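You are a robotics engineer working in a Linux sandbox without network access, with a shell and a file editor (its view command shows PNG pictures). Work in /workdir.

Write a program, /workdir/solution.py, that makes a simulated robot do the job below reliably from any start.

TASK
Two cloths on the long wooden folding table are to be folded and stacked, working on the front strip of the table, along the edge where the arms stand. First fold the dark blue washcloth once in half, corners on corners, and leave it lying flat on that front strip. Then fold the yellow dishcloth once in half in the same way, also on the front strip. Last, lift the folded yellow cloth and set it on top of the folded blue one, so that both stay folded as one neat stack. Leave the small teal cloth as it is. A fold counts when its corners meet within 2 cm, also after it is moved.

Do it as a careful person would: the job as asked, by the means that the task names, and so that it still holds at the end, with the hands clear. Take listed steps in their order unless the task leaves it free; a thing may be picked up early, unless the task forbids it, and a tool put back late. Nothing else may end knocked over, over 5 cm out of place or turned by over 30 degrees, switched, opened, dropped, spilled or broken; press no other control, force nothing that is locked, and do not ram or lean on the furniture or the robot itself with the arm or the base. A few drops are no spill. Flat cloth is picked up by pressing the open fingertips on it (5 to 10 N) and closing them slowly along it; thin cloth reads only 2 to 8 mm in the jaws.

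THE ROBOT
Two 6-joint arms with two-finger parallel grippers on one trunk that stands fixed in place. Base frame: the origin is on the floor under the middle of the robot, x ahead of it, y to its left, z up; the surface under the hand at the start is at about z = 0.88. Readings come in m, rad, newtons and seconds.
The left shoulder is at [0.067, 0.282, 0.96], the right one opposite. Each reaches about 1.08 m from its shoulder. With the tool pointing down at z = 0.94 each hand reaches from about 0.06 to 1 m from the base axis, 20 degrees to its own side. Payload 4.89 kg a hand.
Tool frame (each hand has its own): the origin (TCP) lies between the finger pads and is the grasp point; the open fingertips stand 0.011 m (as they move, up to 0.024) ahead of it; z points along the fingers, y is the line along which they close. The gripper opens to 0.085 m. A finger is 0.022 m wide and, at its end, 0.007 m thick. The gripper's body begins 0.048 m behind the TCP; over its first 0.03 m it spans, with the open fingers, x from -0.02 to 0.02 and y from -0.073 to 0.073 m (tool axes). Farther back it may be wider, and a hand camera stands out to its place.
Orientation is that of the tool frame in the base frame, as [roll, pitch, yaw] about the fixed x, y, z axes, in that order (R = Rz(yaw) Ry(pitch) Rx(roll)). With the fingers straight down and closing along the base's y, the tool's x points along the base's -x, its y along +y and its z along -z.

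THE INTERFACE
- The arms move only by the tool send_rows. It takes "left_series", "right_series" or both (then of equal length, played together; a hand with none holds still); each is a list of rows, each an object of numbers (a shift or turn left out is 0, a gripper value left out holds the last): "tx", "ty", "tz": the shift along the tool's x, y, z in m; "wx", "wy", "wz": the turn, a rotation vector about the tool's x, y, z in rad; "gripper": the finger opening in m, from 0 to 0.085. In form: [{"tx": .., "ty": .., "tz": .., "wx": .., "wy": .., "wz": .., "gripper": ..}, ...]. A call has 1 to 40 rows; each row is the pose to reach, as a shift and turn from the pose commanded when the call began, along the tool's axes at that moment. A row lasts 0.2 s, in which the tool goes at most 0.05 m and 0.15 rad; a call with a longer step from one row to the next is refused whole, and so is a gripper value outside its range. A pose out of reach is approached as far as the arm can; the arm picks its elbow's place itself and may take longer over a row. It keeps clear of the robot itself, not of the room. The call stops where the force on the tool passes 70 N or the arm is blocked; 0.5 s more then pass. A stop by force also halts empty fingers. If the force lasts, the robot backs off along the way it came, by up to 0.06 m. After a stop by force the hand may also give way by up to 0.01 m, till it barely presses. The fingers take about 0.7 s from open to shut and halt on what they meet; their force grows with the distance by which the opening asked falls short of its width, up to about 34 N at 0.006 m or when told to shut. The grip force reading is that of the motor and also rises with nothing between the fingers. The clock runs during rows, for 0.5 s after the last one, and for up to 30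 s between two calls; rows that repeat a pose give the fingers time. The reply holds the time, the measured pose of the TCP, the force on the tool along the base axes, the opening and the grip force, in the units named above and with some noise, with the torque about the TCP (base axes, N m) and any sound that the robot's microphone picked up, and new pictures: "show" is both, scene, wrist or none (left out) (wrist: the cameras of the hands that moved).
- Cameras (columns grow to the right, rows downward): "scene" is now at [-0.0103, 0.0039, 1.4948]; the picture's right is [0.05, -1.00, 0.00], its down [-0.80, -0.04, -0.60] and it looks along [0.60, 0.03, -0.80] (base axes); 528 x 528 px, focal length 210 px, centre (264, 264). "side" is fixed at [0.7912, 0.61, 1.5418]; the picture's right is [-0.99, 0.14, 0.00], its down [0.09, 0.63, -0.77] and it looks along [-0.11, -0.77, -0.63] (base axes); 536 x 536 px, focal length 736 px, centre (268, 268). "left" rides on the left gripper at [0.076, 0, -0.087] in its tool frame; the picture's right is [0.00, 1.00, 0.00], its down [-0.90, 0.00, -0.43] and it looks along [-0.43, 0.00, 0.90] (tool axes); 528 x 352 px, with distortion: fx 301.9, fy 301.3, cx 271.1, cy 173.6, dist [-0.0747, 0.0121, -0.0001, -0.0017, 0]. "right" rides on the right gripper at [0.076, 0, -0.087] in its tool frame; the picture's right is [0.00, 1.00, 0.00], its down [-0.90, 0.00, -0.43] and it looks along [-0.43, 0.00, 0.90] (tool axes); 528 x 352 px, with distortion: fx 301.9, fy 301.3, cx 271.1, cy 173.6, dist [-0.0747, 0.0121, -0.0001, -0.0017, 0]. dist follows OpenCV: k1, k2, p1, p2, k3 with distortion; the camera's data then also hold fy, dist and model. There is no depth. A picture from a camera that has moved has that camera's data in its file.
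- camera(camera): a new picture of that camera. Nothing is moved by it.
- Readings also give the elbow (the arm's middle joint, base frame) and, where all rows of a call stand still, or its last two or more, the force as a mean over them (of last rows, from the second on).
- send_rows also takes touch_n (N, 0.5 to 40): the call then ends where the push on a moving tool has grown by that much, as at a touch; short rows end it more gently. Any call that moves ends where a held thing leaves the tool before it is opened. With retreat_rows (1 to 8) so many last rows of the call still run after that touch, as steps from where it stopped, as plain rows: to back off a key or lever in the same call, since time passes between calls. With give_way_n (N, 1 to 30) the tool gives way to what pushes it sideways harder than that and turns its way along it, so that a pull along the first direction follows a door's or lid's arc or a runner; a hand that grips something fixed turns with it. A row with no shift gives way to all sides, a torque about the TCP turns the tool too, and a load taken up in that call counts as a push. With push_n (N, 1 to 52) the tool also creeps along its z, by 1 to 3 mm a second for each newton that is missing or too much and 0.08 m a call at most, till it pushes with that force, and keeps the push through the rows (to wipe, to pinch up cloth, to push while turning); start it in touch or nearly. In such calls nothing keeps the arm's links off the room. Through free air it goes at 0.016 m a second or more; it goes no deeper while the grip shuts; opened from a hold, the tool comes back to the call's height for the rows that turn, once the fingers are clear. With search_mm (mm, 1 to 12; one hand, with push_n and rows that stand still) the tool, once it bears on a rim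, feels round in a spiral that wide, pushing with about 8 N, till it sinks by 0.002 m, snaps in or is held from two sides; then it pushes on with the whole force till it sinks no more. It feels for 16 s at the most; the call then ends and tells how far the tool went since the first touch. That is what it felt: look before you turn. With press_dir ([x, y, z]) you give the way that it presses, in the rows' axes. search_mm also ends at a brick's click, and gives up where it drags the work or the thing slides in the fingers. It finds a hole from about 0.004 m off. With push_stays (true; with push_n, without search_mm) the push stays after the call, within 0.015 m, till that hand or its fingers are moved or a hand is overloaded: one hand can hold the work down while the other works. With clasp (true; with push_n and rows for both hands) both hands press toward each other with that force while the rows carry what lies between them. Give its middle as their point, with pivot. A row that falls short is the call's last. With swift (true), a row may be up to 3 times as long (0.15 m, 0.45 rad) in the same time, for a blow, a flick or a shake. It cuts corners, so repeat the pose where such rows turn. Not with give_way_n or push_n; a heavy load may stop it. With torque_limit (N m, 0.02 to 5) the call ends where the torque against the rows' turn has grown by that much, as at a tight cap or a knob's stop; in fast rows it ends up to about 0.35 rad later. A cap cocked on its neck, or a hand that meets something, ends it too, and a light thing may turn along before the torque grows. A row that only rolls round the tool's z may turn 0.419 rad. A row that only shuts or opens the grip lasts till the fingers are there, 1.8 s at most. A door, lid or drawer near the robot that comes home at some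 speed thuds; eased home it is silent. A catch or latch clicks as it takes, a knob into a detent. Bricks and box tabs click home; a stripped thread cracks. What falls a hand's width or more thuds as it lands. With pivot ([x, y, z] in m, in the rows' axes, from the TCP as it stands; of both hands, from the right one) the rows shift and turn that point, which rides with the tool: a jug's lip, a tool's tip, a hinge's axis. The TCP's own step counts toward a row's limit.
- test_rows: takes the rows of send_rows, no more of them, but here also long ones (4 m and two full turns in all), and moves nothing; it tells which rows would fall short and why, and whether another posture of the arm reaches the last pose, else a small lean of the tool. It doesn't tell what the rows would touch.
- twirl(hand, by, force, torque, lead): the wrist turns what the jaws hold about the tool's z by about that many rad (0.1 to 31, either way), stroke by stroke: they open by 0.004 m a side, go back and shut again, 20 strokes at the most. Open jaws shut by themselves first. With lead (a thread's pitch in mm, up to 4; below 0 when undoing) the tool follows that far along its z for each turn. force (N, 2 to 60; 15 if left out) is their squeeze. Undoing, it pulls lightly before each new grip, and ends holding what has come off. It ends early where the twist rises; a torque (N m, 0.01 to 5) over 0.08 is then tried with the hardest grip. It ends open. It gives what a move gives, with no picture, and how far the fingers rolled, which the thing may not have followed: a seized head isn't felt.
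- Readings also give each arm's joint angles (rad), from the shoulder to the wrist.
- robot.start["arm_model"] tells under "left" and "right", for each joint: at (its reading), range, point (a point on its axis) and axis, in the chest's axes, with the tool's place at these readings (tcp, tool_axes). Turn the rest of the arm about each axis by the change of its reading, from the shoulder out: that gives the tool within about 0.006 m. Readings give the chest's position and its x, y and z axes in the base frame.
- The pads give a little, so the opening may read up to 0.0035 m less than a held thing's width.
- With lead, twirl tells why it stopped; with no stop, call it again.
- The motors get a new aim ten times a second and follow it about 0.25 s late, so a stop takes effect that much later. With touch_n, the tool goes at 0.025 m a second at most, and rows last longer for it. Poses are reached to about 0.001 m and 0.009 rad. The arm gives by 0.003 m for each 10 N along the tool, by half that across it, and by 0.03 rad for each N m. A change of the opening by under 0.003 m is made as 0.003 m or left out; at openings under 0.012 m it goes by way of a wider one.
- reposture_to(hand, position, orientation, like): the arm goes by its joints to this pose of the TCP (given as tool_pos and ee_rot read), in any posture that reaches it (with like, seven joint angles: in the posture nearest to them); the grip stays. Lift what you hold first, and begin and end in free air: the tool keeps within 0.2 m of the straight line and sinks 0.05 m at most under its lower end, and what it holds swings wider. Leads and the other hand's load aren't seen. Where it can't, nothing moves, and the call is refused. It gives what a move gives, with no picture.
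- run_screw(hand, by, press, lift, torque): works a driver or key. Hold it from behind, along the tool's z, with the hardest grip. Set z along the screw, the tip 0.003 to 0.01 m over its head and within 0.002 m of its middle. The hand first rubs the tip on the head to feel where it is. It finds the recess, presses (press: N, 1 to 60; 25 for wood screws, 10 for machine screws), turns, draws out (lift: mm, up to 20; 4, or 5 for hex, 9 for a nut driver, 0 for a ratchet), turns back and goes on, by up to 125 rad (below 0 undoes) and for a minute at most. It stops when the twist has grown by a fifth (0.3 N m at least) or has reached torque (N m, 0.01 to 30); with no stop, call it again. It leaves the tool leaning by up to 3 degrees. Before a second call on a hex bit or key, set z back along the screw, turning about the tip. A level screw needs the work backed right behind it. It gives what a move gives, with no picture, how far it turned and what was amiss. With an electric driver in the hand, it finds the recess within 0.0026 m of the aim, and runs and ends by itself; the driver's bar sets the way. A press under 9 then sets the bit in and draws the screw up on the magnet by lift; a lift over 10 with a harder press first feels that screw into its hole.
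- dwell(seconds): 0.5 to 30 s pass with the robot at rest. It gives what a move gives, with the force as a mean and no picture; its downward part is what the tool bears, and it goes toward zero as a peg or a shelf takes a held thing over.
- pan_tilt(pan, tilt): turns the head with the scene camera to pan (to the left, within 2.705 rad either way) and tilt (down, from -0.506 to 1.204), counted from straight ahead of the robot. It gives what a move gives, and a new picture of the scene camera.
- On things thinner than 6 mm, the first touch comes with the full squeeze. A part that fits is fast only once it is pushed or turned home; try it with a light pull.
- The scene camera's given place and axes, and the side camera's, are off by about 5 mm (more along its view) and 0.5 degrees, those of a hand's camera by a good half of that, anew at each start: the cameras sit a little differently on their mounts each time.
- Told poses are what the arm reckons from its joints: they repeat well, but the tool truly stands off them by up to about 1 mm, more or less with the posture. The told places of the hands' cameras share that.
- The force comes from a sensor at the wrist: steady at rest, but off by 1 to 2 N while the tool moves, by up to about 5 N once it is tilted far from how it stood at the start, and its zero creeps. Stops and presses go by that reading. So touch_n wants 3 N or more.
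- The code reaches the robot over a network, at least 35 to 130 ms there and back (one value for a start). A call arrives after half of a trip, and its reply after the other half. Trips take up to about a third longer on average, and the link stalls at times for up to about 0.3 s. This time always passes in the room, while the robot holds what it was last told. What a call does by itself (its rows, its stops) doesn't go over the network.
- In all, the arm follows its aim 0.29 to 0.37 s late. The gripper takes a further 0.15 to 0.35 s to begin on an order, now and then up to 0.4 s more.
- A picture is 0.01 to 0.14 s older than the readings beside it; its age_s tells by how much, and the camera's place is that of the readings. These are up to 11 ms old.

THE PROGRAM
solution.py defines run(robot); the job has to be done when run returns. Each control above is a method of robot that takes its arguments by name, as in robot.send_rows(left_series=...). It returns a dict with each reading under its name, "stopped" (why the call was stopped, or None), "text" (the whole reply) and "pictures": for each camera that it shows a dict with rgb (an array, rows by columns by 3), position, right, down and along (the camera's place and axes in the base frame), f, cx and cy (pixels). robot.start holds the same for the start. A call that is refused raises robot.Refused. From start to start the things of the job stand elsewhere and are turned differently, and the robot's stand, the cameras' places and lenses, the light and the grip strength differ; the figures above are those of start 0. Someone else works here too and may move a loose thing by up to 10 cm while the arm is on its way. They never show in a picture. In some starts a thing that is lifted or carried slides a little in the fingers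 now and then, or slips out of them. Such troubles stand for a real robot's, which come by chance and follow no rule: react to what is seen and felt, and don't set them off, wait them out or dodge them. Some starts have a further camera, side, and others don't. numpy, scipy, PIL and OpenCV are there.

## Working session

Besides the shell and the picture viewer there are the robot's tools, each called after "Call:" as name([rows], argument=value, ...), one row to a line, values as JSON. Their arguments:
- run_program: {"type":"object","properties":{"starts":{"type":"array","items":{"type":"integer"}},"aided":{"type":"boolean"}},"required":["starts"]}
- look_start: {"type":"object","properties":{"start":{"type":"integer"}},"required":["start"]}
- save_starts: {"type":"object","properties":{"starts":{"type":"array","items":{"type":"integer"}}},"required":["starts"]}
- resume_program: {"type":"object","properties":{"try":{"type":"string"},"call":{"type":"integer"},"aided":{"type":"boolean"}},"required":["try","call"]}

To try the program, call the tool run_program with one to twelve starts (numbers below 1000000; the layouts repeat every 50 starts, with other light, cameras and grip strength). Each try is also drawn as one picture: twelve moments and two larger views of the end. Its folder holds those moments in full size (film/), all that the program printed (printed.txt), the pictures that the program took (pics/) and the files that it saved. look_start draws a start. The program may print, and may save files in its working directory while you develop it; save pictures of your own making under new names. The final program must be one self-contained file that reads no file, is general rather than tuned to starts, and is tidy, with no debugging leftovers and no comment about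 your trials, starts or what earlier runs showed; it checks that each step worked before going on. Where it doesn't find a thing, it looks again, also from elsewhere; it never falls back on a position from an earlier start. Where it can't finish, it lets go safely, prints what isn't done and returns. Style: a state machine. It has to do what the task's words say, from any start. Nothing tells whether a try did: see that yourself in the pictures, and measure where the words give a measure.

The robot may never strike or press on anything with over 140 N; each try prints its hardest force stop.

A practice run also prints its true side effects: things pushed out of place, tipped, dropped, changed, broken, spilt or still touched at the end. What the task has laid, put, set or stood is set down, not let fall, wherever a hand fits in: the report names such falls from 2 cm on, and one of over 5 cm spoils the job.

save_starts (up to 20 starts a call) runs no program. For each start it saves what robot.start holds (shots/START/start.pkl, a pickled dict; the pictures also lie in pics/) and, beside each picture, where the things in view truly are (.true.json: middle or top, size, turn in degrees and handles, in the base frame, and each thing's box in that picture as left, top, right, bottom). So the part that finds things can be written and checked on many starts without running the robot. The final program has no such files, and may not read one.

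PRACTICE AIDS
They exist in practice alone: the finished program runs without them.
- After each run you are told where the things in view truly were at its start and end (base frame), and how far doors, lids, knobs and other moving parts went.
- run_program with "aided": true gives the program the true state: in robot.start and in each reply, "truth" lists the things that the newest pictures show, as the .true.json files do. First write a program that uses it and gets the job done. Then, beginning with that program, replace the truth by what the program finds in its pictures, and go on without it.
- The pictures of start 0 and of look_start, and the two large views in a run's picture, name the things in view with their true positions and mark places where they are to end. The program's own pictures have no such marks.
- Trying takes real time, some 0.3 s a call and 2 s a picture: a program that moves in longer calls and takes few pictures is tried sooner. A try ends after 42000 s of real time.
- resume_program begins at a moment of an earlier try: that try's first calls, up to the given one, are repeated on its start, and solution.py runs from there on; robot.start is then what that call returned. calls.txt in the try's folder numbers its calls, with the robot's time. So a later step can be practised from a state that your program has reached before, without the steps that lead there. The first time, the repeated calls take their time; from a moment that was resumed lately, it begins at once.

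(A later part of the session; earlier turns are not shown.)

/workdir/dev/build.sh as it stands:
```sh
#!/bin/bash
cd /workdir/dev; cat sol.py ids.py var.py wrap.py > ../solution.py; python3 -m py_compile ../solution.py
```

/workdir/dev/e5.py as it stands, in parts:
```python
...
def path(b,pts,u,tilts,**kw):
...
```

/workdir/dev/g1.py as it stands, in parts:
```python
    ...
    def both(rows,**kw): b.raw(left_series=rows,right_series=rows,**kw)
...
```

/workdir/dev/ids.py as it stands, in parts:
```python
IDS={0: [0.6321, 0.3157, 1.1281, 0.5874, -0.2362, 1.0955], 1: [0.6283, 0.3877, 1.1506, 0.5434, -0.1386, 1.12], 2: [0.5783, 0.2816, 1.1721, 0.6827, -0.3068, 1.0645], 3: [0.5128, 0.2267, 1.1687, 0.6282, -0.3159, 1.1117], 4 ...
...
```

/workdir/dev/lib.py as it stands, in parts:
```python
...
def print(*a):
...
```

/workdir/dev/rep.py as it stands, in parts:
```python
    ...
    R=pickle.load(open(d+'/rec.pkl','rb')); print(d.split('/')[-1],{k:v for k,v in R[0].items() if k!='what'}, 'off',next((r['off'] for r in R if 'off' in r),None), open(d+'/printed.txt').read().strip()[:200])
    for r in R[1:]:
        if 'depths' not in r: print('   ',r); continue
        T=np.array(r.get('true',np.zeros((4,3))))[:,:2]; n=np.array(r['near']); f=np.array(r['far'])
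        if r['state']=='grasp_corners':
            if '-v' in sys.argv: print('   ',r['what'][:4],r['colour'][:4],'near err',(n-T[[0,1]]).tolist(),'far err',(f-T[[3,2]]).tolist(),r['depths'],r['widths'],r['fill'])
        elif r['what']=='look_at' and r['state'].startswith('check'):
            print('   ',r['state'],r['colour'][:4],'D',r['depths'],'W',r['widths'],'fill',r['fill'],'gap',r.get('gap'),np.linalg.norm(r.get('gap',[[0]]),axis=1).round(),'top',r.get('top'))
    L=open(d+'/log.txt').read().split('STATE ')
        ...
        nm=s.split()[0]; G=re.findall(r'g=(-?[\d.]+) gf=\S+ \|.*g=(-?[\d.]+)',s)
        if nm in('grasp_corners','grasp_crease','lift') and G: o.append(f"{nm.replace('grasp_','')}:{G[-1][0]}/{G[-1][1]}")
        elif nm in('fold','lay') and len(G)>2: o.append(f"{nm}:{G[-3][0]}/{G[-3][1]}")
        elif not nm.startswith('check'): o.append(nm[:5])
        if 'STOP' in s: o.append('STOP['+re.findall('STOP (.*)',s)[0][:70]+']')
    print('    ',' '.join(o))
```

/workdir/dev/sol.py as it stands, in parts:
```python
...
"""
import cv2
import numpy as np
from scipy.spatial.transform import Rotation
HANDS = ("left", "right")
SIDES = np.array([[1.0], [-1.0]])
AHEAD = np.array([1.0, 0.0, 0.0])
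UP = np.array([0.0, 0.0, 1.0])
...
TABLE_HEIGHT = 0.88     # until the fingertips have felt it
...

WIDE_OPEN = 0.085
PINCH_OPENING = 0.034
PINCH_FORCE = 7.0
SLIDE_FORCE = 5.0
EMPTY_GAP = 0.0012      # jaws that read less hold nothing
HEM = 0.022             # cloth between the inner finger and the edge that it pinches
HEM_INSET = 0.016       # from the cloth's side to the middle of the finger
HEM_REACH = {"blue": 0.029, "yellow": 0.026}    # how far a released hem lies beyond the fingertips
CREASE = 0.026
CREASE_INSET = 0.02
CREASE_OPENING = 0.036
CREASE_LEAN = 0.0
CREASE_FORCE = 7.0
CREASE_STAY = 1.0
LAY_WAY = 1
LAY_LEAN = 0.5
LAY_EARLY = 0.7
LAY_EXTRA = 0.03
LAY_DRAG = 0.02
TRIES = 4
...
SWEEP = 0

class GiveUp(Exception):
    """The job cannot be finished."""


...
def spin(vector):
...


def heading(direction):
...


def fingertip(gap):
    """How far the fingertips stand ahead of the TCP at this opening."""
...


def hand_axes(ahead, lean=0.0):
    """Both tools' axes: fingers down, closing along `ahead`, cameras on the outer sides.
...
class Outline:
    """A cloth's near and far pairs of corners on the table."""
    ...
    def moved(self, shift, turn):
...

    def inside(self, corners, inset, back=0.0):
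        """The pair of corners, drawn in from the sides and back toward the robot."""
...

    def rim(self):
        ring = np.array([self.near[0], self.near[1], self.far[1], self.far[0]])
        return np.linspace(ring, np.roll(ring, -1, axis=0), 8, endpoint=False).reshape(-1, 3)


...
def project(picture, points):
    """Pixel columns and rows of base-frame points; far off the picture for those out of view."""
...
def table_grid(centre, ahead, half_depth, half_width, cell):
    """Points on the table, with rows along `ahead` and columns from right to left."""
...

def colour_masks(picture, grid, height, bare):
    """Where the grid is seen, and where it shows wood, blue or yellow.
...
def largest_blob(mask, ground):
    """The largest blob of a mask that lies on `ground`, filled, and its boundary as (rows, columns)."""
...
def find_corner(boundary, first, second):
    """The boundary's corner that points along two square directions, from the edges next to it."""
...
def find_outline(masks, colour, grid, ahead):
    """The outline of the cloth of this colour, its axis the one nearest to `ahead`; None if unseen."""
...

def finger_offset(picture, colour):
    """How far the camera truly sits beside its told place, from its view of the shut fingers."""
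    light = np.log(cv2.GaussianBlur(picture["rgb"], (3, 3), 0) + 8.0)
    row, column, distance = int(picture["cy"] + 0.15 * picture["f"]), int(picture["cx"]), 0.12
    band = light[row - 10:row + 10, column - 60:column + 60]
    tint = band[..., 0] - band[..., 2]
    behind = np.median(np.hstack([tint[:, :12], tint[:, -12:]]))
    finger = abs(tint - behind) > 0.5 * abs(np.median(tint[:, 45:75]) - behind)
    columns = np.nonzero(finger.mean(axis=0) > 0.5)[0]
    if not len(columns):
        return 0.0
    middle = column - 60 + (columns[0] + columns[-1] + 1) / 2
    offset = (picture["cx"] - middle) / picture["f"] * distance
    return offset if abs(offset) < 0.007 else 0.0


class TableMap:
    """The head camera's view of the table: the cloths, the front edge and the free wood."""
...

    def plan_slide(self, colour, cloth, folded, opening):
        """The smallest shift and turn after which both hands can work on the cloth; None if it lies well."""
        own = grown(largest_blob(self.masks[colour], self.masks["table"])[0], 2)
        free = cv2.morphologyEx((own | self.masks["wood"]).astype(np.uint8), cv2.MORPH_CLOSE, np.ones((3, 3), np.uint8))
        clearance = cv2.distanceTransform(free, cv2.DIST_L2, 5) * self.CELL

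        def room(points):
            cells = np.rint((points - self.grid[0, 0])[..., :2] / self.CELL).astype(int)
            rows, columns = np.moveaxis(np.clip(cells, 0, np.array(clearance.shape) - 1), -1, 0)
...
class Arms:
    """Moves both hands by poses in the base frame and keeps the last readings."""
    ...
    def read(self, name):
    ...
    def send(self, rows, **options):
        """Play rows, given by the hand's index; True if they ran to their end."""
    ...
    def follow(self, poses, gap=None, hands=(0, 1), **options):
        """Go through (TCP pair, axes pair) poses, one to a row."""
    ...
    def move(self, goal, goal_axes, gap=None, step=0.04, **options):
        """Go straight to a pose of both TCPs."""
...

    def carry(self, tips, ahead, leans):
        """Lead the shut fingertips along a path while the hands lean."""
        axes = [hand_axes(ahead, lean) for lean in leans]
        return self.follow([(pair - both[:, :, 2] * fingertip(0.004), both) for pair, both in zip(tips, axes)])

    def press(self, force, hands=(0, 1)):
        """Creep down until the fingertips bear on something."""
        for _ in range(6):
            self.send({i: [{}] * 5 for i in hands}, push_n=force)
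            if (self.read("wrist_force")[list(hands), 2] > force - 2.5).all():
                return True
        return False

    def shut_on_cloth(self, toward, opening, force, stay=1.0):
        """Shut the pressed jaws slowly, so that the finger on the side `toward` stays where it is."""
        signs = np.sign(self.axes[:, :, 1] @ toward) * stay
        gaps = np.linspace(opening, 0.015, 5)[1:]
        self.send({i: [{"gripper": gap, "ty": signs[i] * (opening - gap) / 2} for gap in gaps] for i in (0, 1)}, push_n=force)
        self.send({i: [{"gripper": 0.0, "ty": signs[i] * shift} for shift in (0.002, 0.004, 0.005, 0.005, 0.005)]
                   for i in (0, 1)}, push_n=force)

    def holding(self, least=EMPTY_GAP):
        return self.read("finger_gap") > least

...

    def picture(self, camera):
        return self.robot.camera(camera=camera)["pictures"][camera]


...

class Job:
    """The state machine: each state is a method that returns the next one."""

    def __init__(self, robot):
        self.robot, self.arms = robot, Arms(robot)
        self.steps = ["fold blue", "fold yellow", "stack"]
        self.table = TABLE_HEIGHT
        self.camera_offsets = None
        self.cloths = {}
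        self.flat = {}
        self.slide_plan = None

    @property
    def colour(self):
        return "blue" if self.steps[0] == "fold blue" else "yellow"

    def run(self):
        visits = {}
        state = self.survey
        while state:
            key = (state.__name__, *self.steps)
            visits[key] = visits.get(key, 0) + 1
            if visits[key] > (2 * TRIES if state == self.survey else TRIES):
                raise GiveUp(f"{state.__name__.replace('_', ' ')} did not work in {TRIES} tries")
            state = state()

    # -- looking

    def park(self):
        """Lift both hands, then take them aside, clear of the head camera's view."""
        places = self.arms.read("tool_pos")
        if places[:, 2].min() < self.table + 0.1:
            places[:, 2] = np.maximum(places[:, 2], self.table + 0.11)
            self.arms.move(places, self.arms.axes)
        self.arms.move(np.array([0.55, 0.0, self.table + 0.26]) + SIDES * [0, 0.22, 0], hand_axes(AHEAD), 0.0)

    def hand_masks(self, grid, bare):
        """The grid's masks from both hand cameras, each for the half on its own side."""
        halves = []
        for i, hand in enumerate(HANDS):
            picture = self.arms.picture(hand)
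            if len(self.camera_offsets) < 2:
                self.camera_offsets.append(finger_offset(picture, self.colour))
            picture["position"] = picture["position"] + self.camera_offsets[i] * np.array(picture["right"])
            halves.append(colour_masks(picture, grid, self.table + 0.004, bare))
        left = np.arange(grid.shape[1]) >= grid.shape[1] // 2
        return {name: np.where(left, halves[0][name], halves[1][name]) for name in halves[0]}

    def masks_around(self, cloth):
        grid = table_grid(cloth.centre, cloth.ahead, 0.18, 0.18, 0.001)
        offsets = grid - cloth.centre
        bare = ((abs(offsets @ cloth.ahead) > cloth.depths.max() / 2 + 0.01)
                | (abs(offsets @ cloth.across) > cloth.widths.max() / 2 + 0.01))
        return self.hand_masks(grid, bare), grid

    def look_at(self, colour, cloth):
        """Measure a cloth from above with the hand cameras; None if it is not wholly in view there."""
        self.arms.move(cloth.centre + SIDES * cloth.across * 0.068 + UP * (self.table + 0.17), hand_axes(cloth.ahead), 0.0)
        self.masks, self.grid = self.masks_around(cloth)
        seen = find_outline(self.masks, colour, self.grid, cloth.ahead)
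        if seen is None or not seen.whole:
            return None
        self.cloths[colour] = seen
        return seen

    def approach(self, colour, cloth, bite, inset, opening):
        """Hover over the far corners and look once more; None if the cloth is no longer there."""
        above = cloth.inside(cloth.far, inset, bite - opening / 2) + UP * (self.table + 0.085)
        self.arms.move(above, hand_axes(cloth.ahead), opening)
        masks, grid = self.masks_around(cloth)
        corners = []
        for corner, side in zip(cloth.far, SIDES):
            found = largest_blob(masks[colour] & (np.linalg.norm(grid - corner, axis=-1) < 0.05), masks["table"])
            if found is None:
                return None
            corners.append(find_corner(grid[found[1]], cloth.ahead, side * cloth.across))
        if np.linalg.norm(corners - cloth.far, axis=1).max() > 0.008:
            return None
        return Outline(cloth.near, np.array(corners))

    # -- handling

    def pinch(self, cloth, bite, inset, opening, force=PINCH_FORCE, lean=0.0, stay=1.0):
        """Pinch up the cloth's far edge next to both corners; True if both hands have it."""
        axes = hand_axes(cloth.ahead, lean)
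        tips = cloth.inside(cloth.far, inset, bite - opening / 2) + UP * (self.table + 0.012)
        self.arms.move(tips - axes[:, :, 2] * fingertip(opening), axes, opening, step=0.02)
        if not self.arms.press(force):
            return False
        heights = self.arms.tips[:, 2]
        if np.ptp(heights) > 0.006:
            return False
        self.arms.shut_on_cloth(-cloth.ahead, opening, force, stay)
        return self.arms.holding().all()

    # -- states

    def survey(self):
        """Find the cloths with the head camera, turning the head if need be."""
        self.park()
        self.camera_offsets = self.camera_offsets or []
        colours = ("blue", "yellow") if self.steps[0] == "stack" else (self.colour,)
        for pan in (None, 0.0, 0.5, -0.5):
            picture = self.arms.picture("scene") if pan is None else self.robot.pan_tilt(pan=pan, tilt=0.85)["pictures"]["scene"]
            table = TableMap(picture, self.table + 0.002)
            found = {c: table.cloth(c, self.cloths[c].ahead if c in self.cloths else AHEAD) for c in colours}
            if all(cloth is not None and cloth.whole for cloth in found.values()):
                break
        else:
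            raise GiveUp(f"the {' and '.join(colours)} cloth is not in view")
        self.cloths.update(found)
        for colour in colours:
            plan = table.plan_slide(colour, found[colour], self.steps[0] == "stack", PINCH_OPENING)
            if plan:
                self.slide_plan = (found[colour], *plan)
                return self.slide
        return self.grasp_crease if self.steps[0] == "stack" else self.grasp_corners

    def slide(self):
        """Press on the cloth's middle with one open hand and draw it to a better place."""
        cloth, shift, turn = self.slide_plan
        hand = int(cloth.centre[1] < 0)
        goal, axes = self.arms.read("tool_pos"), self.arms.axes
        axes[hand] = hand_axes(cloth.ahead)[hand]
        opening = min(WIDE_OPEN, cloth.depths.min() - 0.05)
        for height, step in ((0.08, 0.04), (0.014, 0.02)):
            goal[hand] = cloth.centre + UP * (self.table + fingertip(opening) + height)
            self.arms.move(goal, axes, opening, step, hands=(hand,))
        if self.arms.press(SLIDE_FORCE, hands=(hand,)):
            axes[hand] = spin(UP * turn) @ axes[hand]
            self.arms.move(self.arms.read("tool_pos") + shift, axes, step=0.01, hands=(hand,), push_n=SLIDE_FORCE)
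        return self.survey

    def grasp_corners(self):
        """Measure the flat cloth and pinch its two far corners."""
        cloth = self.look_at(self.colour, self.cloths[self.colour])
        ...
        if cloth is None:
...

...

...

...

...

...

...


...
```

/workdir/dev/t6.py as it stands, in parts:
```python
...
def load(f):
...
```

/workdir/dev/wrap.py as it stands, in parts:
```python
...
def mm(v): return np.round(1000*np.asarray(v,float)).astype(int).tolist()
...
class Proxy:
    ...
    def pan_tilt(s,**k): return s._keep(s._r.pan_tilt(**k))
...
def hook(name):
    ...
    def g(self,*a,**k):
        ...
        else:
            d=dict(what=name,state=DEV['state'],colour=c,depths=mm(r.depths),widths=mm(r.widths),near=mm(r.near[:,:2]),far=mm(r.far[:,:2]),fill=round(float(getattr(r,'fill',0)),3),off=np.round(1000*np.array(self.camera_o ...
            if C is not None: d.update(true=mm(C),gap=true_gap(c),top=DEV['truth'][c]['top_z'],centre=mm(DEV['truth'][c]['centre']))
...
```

Call:
resume_program(try="009_start65", call=38, aided=true)

```text
start 65: the program ran to its end; ended at 72 s after 21 calls; force stops 0; side effects: none; picture: runs/011_start65/film.png
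truly, at the start (base frame, m): blue washcloth middle [0.628, 0.038, 0.883], its own corners [[0.521, 0.135, 0.883], [0.529, -0.063, 0.883], [0.728, -0.055, 0.884], [0.72, 0.142, 0.884]], 100% lying open; folding table front top [0.595, 0.04, 0.88], turned -90.0 degrees; yellow dishcloth middle [0.628, -0.262, 0.881], its own corners [[0.534, -0.168, 0.881], [0.521, -0.336, 0.881], [0.717, -0.352, 0.883], [0.731, -0.185, 0.881]], 100% lying open; stain brush middle [0.632, 0.24, 0.897], turned -80.0 degrees; sponge middle [0.632, 0.37, 0.896]; dosing cup middle [0.742, 0.41, 0.91], turned -90.0 degrees; stain kit drawer middle [0.697, 0.26, 0.75], slid to 0.0 (shut 0.0, open 0.336); kitchen scale tare button middle [0.764, -0.385, 0.899], slid to -0.0 (shut 0.0, open 0.002); brass door key middle [0.885, 0.245, 0.881], turned -70.0 degrees; sock drawer middle [0.697, -0.18, 0.75], slid to -0.0 (shut 0.0, open 0.336); kitchen scale middle [0.85, -0.33, 0.889], turned -90.0 degrees
truly, at the end (base frame, m): blue washcloth middle [0.574, 0.037, 0.886], its own corners [[0.523, 0.136, 0.883], [0.529, -0.062, 0.883], [0.531, -0.059, 0.896], [0.526, 0.136, 0.891]], 53% lying open; folding table front top [0.595, 0.04, 0.88], turned -90.0 degrees; yellow dishcloth middle [0.546, -0.221, 0.883], its own corners [[0.509, -0.135, 0.881], [0.505, -0.303, 0.881], [0.499, -0.297, 0.895], [0.508, -0.133, 0.89]], 54% lying open; kitchen scale tare button middle [0.764, -0.385, 0.899], slid to -0.0 (shut 0.0, open 0.002); sock drawer middle [0.697, -0.18, 0.75], slid to -0.0 (shut 0.0, open 0.336); kitchen scale middle [0.85, -0.33, 0.889], turned -90.0 degrees; stain brush middle [0.632, 0.24, 0.897], turned -80.0 degrees
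truly, parts that move: stain kit drawer slides from 0 (shut) to 336 (open) mm: 0 at the start, 0 to 0 on the way, 0 at the end; kitchen scale tare button slides from 0 (shut) to 2 (open) mm: -0 at the start, -0 to -0 on the way, -0 at the end; sock drawer slides from 0 (shut) to 336 (open) mm: -0 at the start, -0 to -0 on the way, -0 at the end; clothes peg leg turns from 0 (shut) to 22 (open) degrees: -0 at the start, -0 to -0 on the way, -0 at the end; clothes peg leg turns from 0 (shut) to 22 (open) degrees: -0 at the start, -0 to -0 on the way, -0 at the end; clothes peg leg turns from 0 (shut) to 22 (open) degrees: -0 at the start, -0 to -0 on the way, -0 at the end; clothes peg leg turns from 0 (shut) to 22 (open) degrees: -0 at the start, -0 to -0 on the way, -0 at the end; spare pacs drawer slides from 0 (shut) to 336 (open) mm: 0 at the start, 0 to 0 on the way, 0 at the end
```

```bash
cd /workdir/runs/011*; ls *.png | tr '\n' ' '; python3 - <<'E'
import pickle,glob,sys,numpy as np
sys.path.insert(0,'/workdir/dev')
from sol import project
from PIL import Image
ims=[]
for f in sorted(glob.glob('v*side*.pkl')):
    d=pickle.load(open(f,'rb')); C=np.array(d['truth']['yellow']['own_corners']); u=project(d['pic'],np.array([[0.6,-0.22,0.91]]))[0]
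    ims.append(Image.open(f[:-3]+'png').crop((int(u[0]-100),int(u[1]-70),int(u[0]+100),int(u[1]+70))).resize((500,350),Image.LANCZOS)); print(f,C[2:].tolist())
ims+=[Image.open(f).resize((500,333)) for f in sorted(glob.glob('v*left*.png'))[-4:]]
W=Image.new('RGB',(1500,350*((len(ims)+2)//3)))
for i,m in enumerate(ims): W.paste(m,(i%3*500,i//3*350))
W.save('/tmp/m.png')
E
```

```text
film.png v01_side_fold.png v02_left_fold.png v03_side_fold.png v04_left_fold.png v05_side_fold.png v06_left_fold.png v07_side_fold.png v08_left_fold.png v09_side_fold.png v10_left_fold.png v11_left_check_fold.png v12_right_check_fold.png v01_side_fold.pkl [[0.678, -0.304, 0.881], [0.687, -0.142, 0.881]]
v03_side_fold.pkl [[0.656, -0.304, 0.929], [0.664, -0.142, 0.929]]
v05_side_fold.pkl [[0.603, -0.3, 0.96], [0.612, -0.138, 0.96]]
v07_side_fold.pkl [[0.551, -0.297, 0.944], [0.557, -0.134, 0.946]]
v09_side_fold.pkl [[0.532, -0.299, 0.892], [0.539, -0.134, 0.889]]
```

View /tmp/m.png

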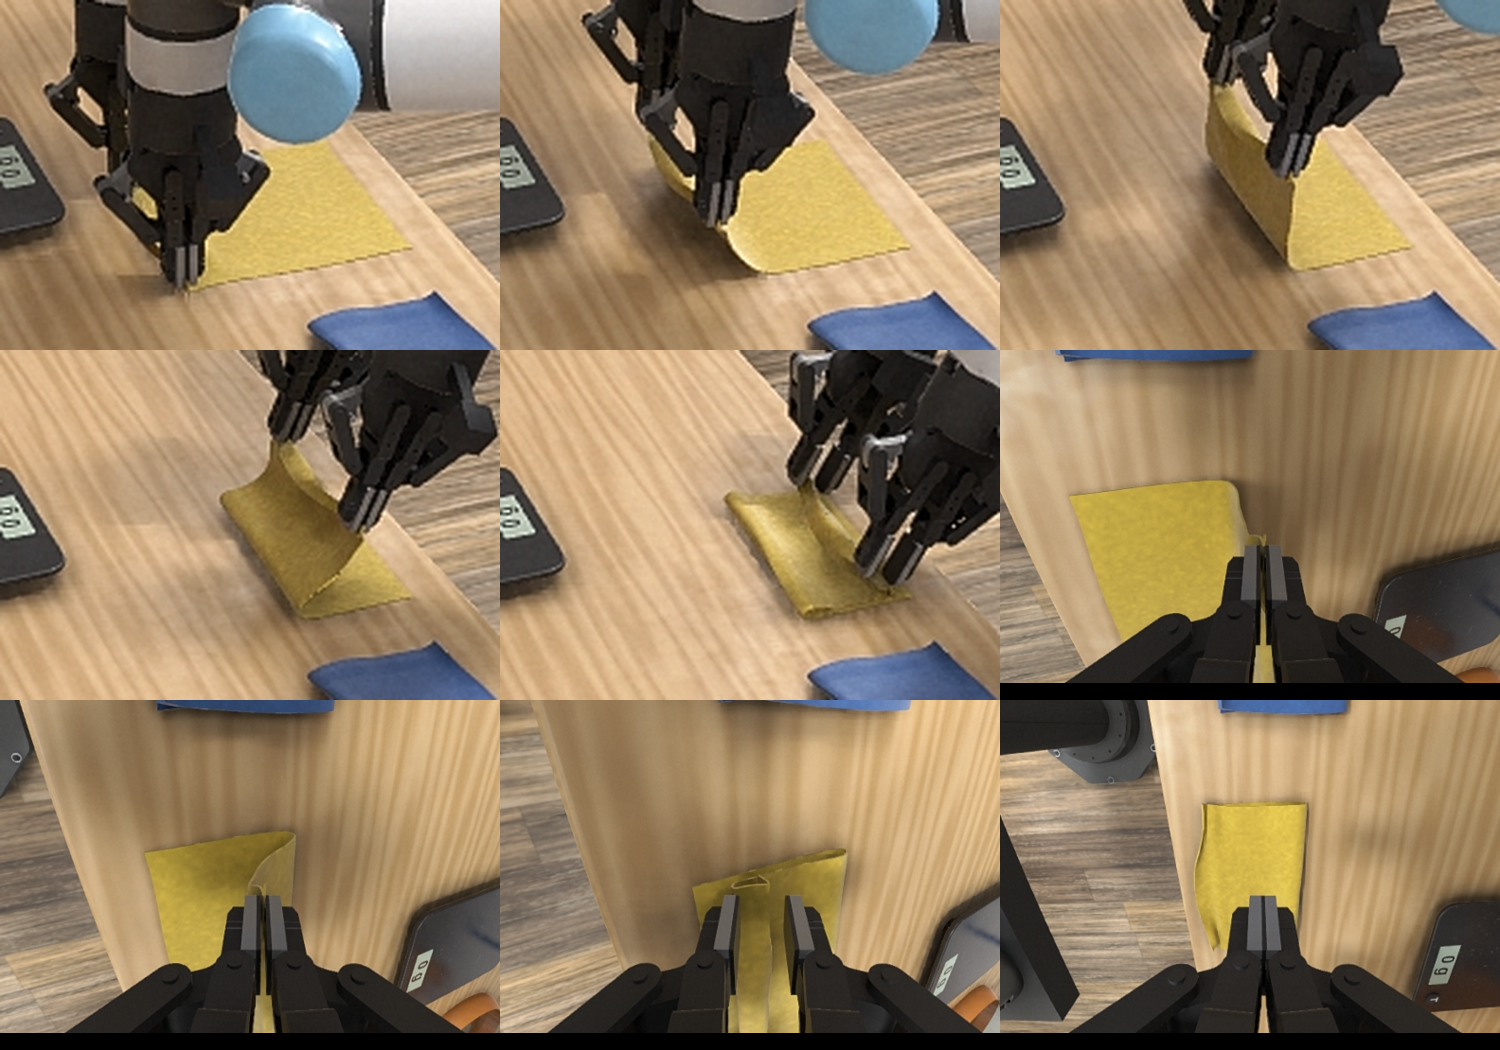

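```bash
cd /workdir/dev
python3 - <<'E'
import pickle,glob,numpy as np
X=[];Y=[];Y2=[];G=[]
for d in sorted(glob.glob('../runs/00[89]_*')):
    R=pickle.load(open(d+'/rec.pkl','rb'))
    A=[r for r in R if r['what']=='approach' and r['state']=='grasp_corners']; L=[r for r in R if r['what']=='look_at' and r['state']=='grasp_corners']
    off=np.array(A[0]['off'])*[1,-1]
    e=np.mean([np.array(a['far'])[:,0]-np.array(a['true'])[[3,2],0] for a in A],0)
    e2=np.mean([(np.array(a['far'])[:,0]-np.array(a['true'])[[3,2],0]+np.array(a['near'])[:,0]-np.array(a['true'])[[0,1],0])/2 for a in L],0)
    X.append(off);Y.append(e-off);Y2.append(e2-off)
    G.append([r for r in R if r['state']=='check_fold' and r['colour']=='blue'][0]['gap'])
X=np.array(X);Y=np.array(Y);Y2=np.array(Y2);G=np.array(G)[:,:,0]
for nm,y in(('approach',Y),('look',Y2)):
    y0=y-y.mean(0); x0=X-X.mean(0); print(nm,'raw sd',y0.std().round(2),'corrected sd',(y0+x0).std().round(2),'slope',(-(x0*y0).sum()/(x0*x0).sum()).round(2),'mean',(y+X).mean(0).round(1), 'offset mean',X.mean(0).round(1))
g=G-G.mean(0); e=(Y+X)-(Y+X).mean(0); print('blue gap sd',g.std().round(1),'corr with resid',np.corrcoef(g.ravel(),e.ravel())[0,1].round(2),'with offset',np.corrcoef(g.ravel(),(X-X.mean(0)).ravel())[0,1].round(2))
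E
```

```text
Traceback (most recent call last):
  File "<stdin>", line 10, in <module>
KeyError: 'state'
```

```bash
cd /workdir/dev; python3 - <<'E'
import pickle,glob,numpy as np
X=[];Y=[];Y2=[];G=[]
for d in sorted(glob.glob('../runs/00[89]_*')):
    R=pickle.load(open(d+'/rec.pkl','rb'))[1:]
    A=[r for r in R if r['what']=='approach' and r['state']=='grasp_corners']; L=[r for r in R if r['what']=='look_at' and r['state']=='grasp_corners']
    off=np.array(A[0]['off'])*[1,-1]
    e=np.mean([np.array(a['far'])[:,0]-np.array(a['true'])[[3,2],0] for a in A],0)
    e2=np.mean([(np.array(a['far'])[:,0]-np.array(a['true'])[[3,2],0]+np.array(a['near'])[:,0]-np.array(a['true'])[[0,1],0])/2 for a in L],0)
    X.append(off);Y.append(e-off);Y2.append(e2-off)
    G.append([r for r in R if r['state']=='check_fold' and r['colour']=='blue'][0]['gap'])
X=np.array(X);Y=np.array(Y);Y2=np.array(Y2);G=np.array(G)[:,:,0]
for nm,y in(('approach',Y),('look',Y2)):
    y0=y-y.mean(0); x0=X-X.mean(0); print(nm,'raw sd',y0.std().round(2),'corrected sd',(y0+x0).std().round(2),'slope',(-(x0*y0).sum()/(x0*x0).sum()).round(2),'mean',(y+X).mean(0).round(1), 'offset mean',X.mean(0).round(1))
g=G-G.mean(0); e=(Y+X)-(Y+X).mean(0); print('blue gap sd',g.std().round(1),'corr with resid',np.corrcoef(g.ravel(),e.ravel())[0,1].round(2),'with offset',np.corrcoef(g.ravel(),(X-X.mean(0)).ravel())[0,1].round(2))
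E
```

```text
approach raw sd 2.48 corrected sd 1.24 slope 1.09 mean [-0.1  0.5] offset mean [0.3 0.8]
look raw sd 2.53 corrected sd 1.31 slope 1.1 mean [1.5 1.3] offset mean [0.3 0.8]
blue gap sd 4.0 corr with resid -0.11 with offset -0.5
```

```bash
cd /workdir/dev; python3 - <<'E'
s=open('sol.py').read()

# constants
a=s.index("WIDE_OPEN = 0.085"); b=s.index("class GiveUp")
s=s[:a]+'''WIDE_OPEN = 0.085
PINCH_FORCE = 7.0
SLIDE_FORCE = 5.0
EMPTY_GAP = 0.0012      # jaws that read less hold nothing
HEM = 0.022             # cloth between the inner finger and the edge that it pinches
HEM_INSET = 0.016       # from the cloth's side to the middle of the finger
CREASE = 0.026          # the same for the crease of the folded cloth
CREASE_INSET = 0.02
BEYOND_EDGE = 0.012     # from that edge to the outer finger
HEM_SPRING = {"blue": 0.007, "yellow": 0.002}   # how much farther than its length a released hem falls
SWEEP_HEIGHT = {"blue": 0.016, "yellow": 0.011}
FOLD_PLAY = {"blue": 0.008, "yellow": 0.005}    # how much deeper than half a good fold may look
LEAN = 0.5              # of the hands, toward where they lay the cloth down
TRIES = 4
CREASE_FORCE = 7.0
LAY_WAY = 1


'''+s[b:]

s=s.replace('''    def rim(self):''','''    def reversed(self):
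        """The same outline with near and far swapped, for work on the near edge."""
        other = Outline(self.near, self.far)
        other.near, other.far, other.ahead = self.far, self.near, -self.ahead
        return other

    def is_even(self):
        """Whether the cloth shows as a filled rectangle."""
        return self.fill > 0.82 and np.ptp(self.depths) < 0.018 and np.ptp(self.widths) < 0.018

    def rim(self):''')
s=s.replace("def plan_slide(self, colour, cloth, folded, opening):","def plan_slide(self, colour, cloth, folded):")

# arms
a=s.index("    def carry(self, tips, ahead, leans):"); b=s.index("    def press(self, force")
s=s[:a]+'''    def carry(self, tips, ahead, leans):
        """Lead the fingertips along a path while the hands lean."""
        axes = [hand_axes(ahead, lean) for lean in leans]
        return self.follow([(pair - both[:, :, 2] * fingertip(0.004), both) for pair, both in zip(tips, axes)])

    def place_tips(self, tips, axes, gap=None):
        return self.move(tips - axes[:, :, 2] * fingertip(gap or 0.004), axes, gap, step=0.02)

'''+s[b:]
s=s.replace("def shut_on_cloth(self, toward, opening, force, stay=1.0):","def shut_on_cloth(self, toward, opening, force):").replace("signs = np.sign(self.axes[:, :, 1] @ toward) * stay","signs = np.sign(self.axes[:, :, 1] @ toward)")
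a=s.index("    def holding(self, least"); b=s.index("    def picture(self, camera)")
s=s[:a]+'''    def holding(self):
        gaps = self.read("finger_gap")
        return (gaps > EMPTY_GAP) & (gaps < 0.015)

    def loosen(self):
        self.send({i: [{"gripper": 0.02}] * 2 for i in (0, 1)})

    def let_go(self):
        """Open a little and draw the fingers out along themselves."""
        self.loosen()
        self.move(self.read("tool_pos") - self.axes[:, :, 2] * 0.04, self.axes, step=0.01)

'''+s[b:]

a=s.index("class Job:")
s=s[:a]+'''class Job:
    """The state machine: each state is a method that returns the next one."""

    def __init__(self, robot):
        self.robot, self.arms = robot, Arms(robot)
        self.steps = ["fold blue", "fold yellow", "stack"]
        self.table = TABLE_HEIGHT
        self.camera_offsets = [0.0, 0.0]
        self.cloths = {}        # each cloth's latest outline
        self.sizes = {}         # each cloth's depth and width when it lies open
        self.visits = Counter()
        self.slide_plan = None
        self.extra_bite = 0.0   # grows with each pinch that misses

    @property
    def colour(self):
        return "blue" if self.steps[0] == "fold blue" else "yellow"

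    def run(self):
        state = self.survey
        while state:
            self.visits[state, self.steps[0]] += 1
            if self.visits[state, self.steps[0]] > TRIES * (4 if state in (self.survey, self.inspect) else 1):
                raise GiveUp(f"too many tries at '{state.__name__}'")
            state = state()

    def finish(self):
        """Set down whatever is held, let go, and take the hands clear."""
        if self.arms.holding().any():
            tips = self.arms.tips
            tips[:, 2] = self.table + 0.025
            self.arms.place_tips(tips, self.arms.axes)
            self.arms.let_go()
        self.park()

    # -- looking

    def park(self):
        """Lift both hands, then take them aside, clear of the head camera's view."""
        places = self.arms.read("tool_pos")
        if places[:, 2].min() < self.table + 0.1:
            places[:, 2] = np.maximum(places[:, 2], self.table + 0.11)
            self.arms.move(places, self.arms.axes)
        self.arms.move(np.array([0.55, 0.0, self.table + 0.26]) + SIDES * [0, 0.22, 0], hand_axes(AHEAD))

    def hand_masks(self, cloth, height, calibrate=False):
        """A fine grid around a cloth and its masks, each half from the hand camera on its side."""
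        grid = table_grid(cloth.centre, cloth.ahead, 0.18, 0.18, 0.001)
        bare = ((abs((grid - cloth.centre) @ cloth.ahead) > cloth.depths.max() / 2 + 0.01)
                | (abs((grid - cloth.centre) @ cloth.across) > cloth.widths.max() / 2 + 0.01))
        halves = []
        for i, hand in enumerate(HANDS):
            picture = self.arms.picture(hand)
            if calibrate:
                self.camera_offsets[i] = finger_offset(picture)
            picture["position"] = picture["position"] + self.camera_offsets[i] * np.array(picture["right"])
            halves.append(colour_masks(picture, grid, self.table + height, bare))
        left = np.arange(grid.shape[1]) >= grid.shape[1] // 2
        return {name: np.where(left, halves[0][name], halves[1][name]) for name in halves[0]}, grid

    def look_at(self, colour, height=0.004, half_span=0.068):
        """Measure a cloth from above with the hand cameras; None if it is not where it was last seen."""
        for _ in range(2):
            cloth = self.cloths[colour]
            self.arms.move(cloth.centre + SIDES * cloth.across * half_span + UP * (self.table + 0.17),
                           hand_axes(cloth.ahead), 0.0, step=0.03)
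            masks, grid = self.hand_masks(cloth, height, calibrate=cloth.depths.min() > 0.15)
            seen = find_outline(masks, colour, grid, cloth.ahead)
            if seen is None:
                return None
            self.cloths[colour] = seen
            if seen.whole and np.linalg.norm(seen.centre - cloth.centre) < 0.03:
                return seen
        return None

    def is_open(self, colour, cloth):
        depth, width = self.sizes.get(colour, (cloth.depths.mean(), cloth.widths.mean()))
        return cloth.is_even() and min(depth, width) > 0.13 and cloth.area > 0.9 * depth * width

    def is_folded(self, colour, cloth):
        """A fold whose corners meet is half as deep as the open cloth, and no wider at its open edge."""
        if colour not in self.sizes:
            return False
        depth, width = self.sizes[colour]
        return (cloth.is_even() and cloth.depths.max() < depth / 2 + FOLD_PLAY[colour]
                and abs(cloth.widths[0] - width) < 0.014 and cloth.area > 0.42 * depth * width)

    # -- handling

    def approach(self, colour, cloth, bite, inset):
        """Hover over the far corners and measure them once more; None if they are no longer there."""
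        opening = bite + BEYOND_EDGE
        above = cloth.inside(cloth.far, inset, bite - opening / 2) + UP * (self.table + 0.085)
        self.arms.move(above, hand_axes(cloth.ahead), opening)
        masks, grid = self.hand_masks(cloth, 0.004)
        corners = []
        for corner, side in zip(cloth.far, SIDES):
            found = largest_blob(masks[colour] & (np.linalg.norm(grid - corner, axis=-1) < 0.05), masks["table"])
            if found is None:
                return None
            corners.append(find_corner(grid[found[1]], cloth.ahead, side * cloth.across))
        if np.linalg.norm(corners - cloth.far, axis=1).max() > 0.008:
            return None
        return Outline(cloth.near, np.array(corners))

    def pinch(self, cloth, bite, inset, force=PINCH_FORCE):
        """Pinch up the outline's far edge next to both corners; True if both hands have it."""
        opening = bite + BEYOND_EDGE
        axes = hand_axes(np.cross(cloth.across, UP))
        tips = cloth.inside(cloth.far, inset, bite - opening / 2)
        if (self.arms.place_tips(tips + UP * (self.table + 0.02), axes, opening) and self.arms.press(force)
                and np.ptp(self.arms.tips[:, 2]) < 0.008):
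            self.arms.shut_on_cloth(-cloth.ahead, opening, force)
            if self.arms.holding().all():
                return True
        self.arms.let_go()
        self.extra_bite = min(self.extra_bite + 0.003, 0.006)
        return False

    def carry(self, tips, ahead, leans):
        """Carry the cloth along a path; if a hand loses it, take it back along that path and let go."""
        start = self.arms.tips
        if self.arms.carry(tips, ahead, leans) and self.arms.holding().all():
            return True
        reached = np.linalg.norm(np.array(tips) - self.arms.tips, axis=-1).sum(axis=-1).argmin()
        self.arms.carry([*tips[:reached][::-1], start + UP * 0.005], ahead, [*leans[:reached][::-1], 0.0])
        return False

    def lay_down(self, end, way, ahead, hang):
        """Trail a hanging cloth down along `way`, so that it lies flat behind the fingertips at `end`."""
        top, lean = hang + 0.03, LEAN * np.sign(way @ ahead)
        shares = np.linspace(0, 1, 19)
        tips = [end - way * (top + 0.02) * (1 - s) + UP * top * max(0.0, 1 - s / 0.92) for s in shares]
        self.arms.place_tips(tips[0] + UP * 0.01, hand_axes(ahead, 0.7 * lean))
        self.arms.carry(tips, ahead, lean * (0.7 + 0.3 * shares))
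        self.arms.let_go()

    def raise_edge(self, cloth, hang):
        """Lift the pinched far edge until the cloth hangs under it."""
        start, angles = self.arms.tips, np.linspace(0, np.pi / 2, 15)[1:]
        tips = [start - cloth.ahead * 0.7 * hang * (1 - np.cos(a)) + UP * (hang + 0.06) * np.sin(a) for a in angles]
        return self.carry(tips, np.cross(cloth.across, UP), np.zeros(len(tips)))

    # -- states

    def survey(self):
        """Find the cloths with the head camera, turning the head if need be, and see if they lie well."""
        self.park()
        colours = ("blue", "yellow") if self.steps[0] == "stack" else (self.colour,)
        for pan in (None, 0.0, 0.5, -0.5):
            picture = self.arms.picture("scene") if pan is None else self.robot.pan_tilt(pan=pan, tilt=0.85)["pictures"]["scene"]
            table = TableMap(picture, self.table + 0.002)
            found = {c: table.cloth(c, self.cloths[c].ahead if c in self.cloths else AHEAD) for c in colours}
            missing = [c for c, cloth in found.items() if cloth is None or not cloth.whole]
            if not missing:
                break
        else:
            raise GiveUp(f"the {missing[0]} cloth is not to be seen")
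        self.cloths.update(found)
        for colour, cloth in found.items():
            plan = table.plan_slide(colour, cloth, folded=cloth.depths.max() < 0.13)
            if plan and self.visits[self.slide, self.steps[0]] < TRIES:
                self.slide_plan = (cloth, *plan)
                return self.slide
        return self.inspect

    def slide(self):
        """Press on the cloth's middle with one open hand and draw it to a better place."""
        cloth, shift, turn = self.slide_plan
        hand = int(cloth.centre[1] < 0)
        goal, axes = self.arms.read("tool_pos"), self.arms.axes
        axes[hand] = hand_axes(cloth.ahead)[hand]
        opening = float(np.clip(cloth.depths.min() - 0.05, 0.02, WIDE_OPEN))
        for height, step in ((0.08, 0.04), (0.018, 0.02)):
            goal[hand] = cloth.centre + UP * (self.table + fingertip(opening) + height)
            self.arms.move(goal, axes, opening, step, hands=(hand,))
        if self.arms.press(SLIDE_FORCE, hands=(hand,)):
            axes[hand] = spin(UP * turn) @ axes[hand]
            self.arms.move(self.arms.read("tool_pos") + shift, axes, step=0.01, hands=(hand,), push_n=SLIDE_FORCE)
        return self.survey

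    def inspect(self):
        """Look closely at the cloth in work and choose by how it lies: open, folded or neither."""
        colour = self.colour
        cloth = self.look_at(colour)
        if cloth is None:
            return self.survey
        if self.is_folded(colour, cloth):
            if self.steps[0] == "stack":
                return self.grasp_crease
            self.steps.pop(0)
            self.extra_bite = 0.0
            return self.survey
        if self.steps[0] == "stack":
            self.steps.insert(0, "fold yellow")
        if self.is_open(colour, cloth):
            self.sizes[colour] = (cloth.depths.mean(), cloth.widths.mean())
            return self.fold
        return self.spread

    def fold(self):
        """Pinch the far corners, swing them onto the near ones, and smooth the hem out."""
        colour, bite = self.colour, HEM + self.extra_bite
        cloth = self.approach(colour, self.cloths[colour], bite, HEM_INSET)
        if cloth is None or not self.pinch(cloth, bite, HEM_INSET):
            return self.survey
        start, end = self.arms.tips, cloth.inside(cloth.near, HEM_INSET, -bite - HEM_SPRING[colour]) + UP * (self.table + 0.018)
        shares, rise = np.linspace(0, 1, 21)[1:], 0.36 * cloth.depths.mean()
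        tips = [start + (end - start) * (1 - np.cos(np.pi * s)) / 2 + UP * rise * np.sin(np.pi * s) for s in shares]
        if not self.carry(tips, cloth.ahead, -LEAN * shares):
            self.arms.let_go()
            return self.survey
        # The pinch curls the hem back; drawing the far finger over it unrolls it.
        if SWEEP_HEIGHT[colour]:
            self.arms.loosen()
            shares, sink = np.linspace(0, 1, 9)[1:], 0.018 - SWEEP_HEIGHT[colour]
            self.arms.carry([end - cloth.ahead * 0.045 * s - UP * sink * min(1, 2 * s) for s in shares],
                            cloth.ahead, -LEAN * np.maximum(0, 1 - 1.3 * shares))
        self.arms.let_go()
        self.cloths[colour] = Outline(cloth.near, (cloth.near + cloth.far) / 2)
        return self.inspect

    def spread(self):
        """Open a cloth that lies badly: lift it by its near edge and lay it out again."""
        cloth = self.cloths[self.colour].reversed()
        hang = self.sizes.get(self.colour, (0.2,))[0] - HEM
        if not self.pinch(cloth, HEM + self.extra_bite, HEM_INSET):
            return self.survey
        end = self.arms.tips + UP * 0.012
        if self.raise_edge(cloth, hang):
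            self.lay_down(end, cloth.ahead, -cloth.ahead, hang)
        else:
            self.arms.let_go()
        return self.survey

    def grasp_crease(self):
        """Pinch the folded yellow cloth at both ends of its crease and lift it."""
        bite = CREASE + self.extra_bite
        cloth = self.approach("yellow", self.cloths["yellow"], bite, CREASE_INSET)
        if cloth is None or not self.pinch(cloth, bite, CREASE_INSET, CREASE_FORCE):
            return self.survey
        if not self.raise_edge(cloth, cloth.depths.mean() - bite):
            self.arms.let_go()
            return self.survey
        return self.stack

    def stack(self):
        """Carry the yellow cloth over the blue one and lay it there; if in doubt, lay it back."""
        cloth = self.cloths["yellow"]
        half_span = np.linalg.norm(np.diff(self.arms.tips, axis=0)) / 2
        base = self.look_at("blue", half_span=half_span)
        ready = base is not None and self.is_folded("blue", base) and self.arms.holding().all()
        goal = base if ready else cloth
        depth, bite, way = cloth.depths.mean(), CREASE + self.extra_bite, goal.ahead * (LAY_WAY if ready else 1)
        end = goal.centre + SIDES * goal.across * half_span + way * (depth / 2 - bite + 0.006)
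        self.lay_down(end + UP * (self.table + (0.022 if ready else 0.014)), way, goal.ahead, depth - bite + 0.005)
        if ready:
            self.cloths["yellow"] = cloth.moved(base.centre - cloth.centre, heading(base.ahead) - heading(cloth.ahead))
            return self.check_stack
        if base is not None and not self.is_folded("blue", base) and self.arms.holding().all():
            self.steps.insert(0, "fold blue")
        return self.survey

    def check_stack(self):
        """The yellow cloth has to lie folded, square and in the middle on the blue one."""
        cloth, base = self.look_at("yellow", height=0.016), self.cloths["blue"]
        if cloth is None:
            return self.survey
        if (self.is_folded("yellow", cloth) and np.linalg.norm(cloth.centre - base.centre) < 0.025
                and abs(cloth.across @ base.ahead) < 0.2):
            self.steps.pop(0)
            return None
        return self.survey


def run(robot):
    job = Job(robot)
    try:
        job.run()
    except (GiveUp, robot.Refused) as reason:
        print(f"Not done: {', '.join(job.steps)} ({reason}).")
    job.finish()
'''
s=s.replace("import cv2\n","from collections import Counter\n\nimport cv2\n").replace("def finger_offset(picture, colour):","def finger_offset(picture):")
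open('sol.py','w').write(s)

w=open('wrap.py').read()
w=w.replace("fill=round(float(getattr(r,'fill',0)),3),","fill=round(float(getattr(r,'fill',0)),3),area=round(float(getattr(r,'area',0)/np.prod(self.sizes.get(c,1))),3),size=mm(self.sizes.get(c,0)),")
open('wrap.py','w').write(w)
r=open('rep.py').read()
r=r.replace("if r['state']=='grasp_corners':","if min(r['depths'])>150 or r['what']=='approach':").replace("elif r['what']=='look_at' and r['state'].startswith('check'):","elif (key:=(r['colour'],r['state']=='check_stack')) not in done or '-a' in sys.argv:\n            done.add(key)").replace("    for r in R[1:]:","    done=set()\n    for r in R[1:]:").replace("'fill',r['fill'],'gap'","'fill',r['fill'],'area',r.get('area'),'gap'")
a=r.index("        if nm in('grasp_corners'"); b=r.index("        if 'STOP' in s")
r=r[:a]+'''        H=[g for g in G if 0.6<max(map(float,g))<11]
        o.append(nm[:5]+(f":{H[0][0]}/{H[0][1]}>{H[-1][0]}/{H[-1][1]}" if H and nm in('fold','spread','grasp_crease','stack') else ''))
'''+r[b:]
open('rep.py','w').write(r)
E
cat > var.py <<'E'
def pick(k,robot):
    r=np.random.default_rng(int(1e4*abs(robot.start['left_tool_pos'][0])+1e7*abs(robot.start['right_tool_pos'][1])))
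    c=int(r.integers(2))
    return dict(SWEEP_HEIGHT=dict(blue=[0,0.016][r.integers(2)],yellow=[0.011,0.013][r.integers(2)]),CREASE=[0.026,0.03][c],CREASE_FORCE=[7.0,9.5][c])
E
./build.sh
```

```text
(no output)
```

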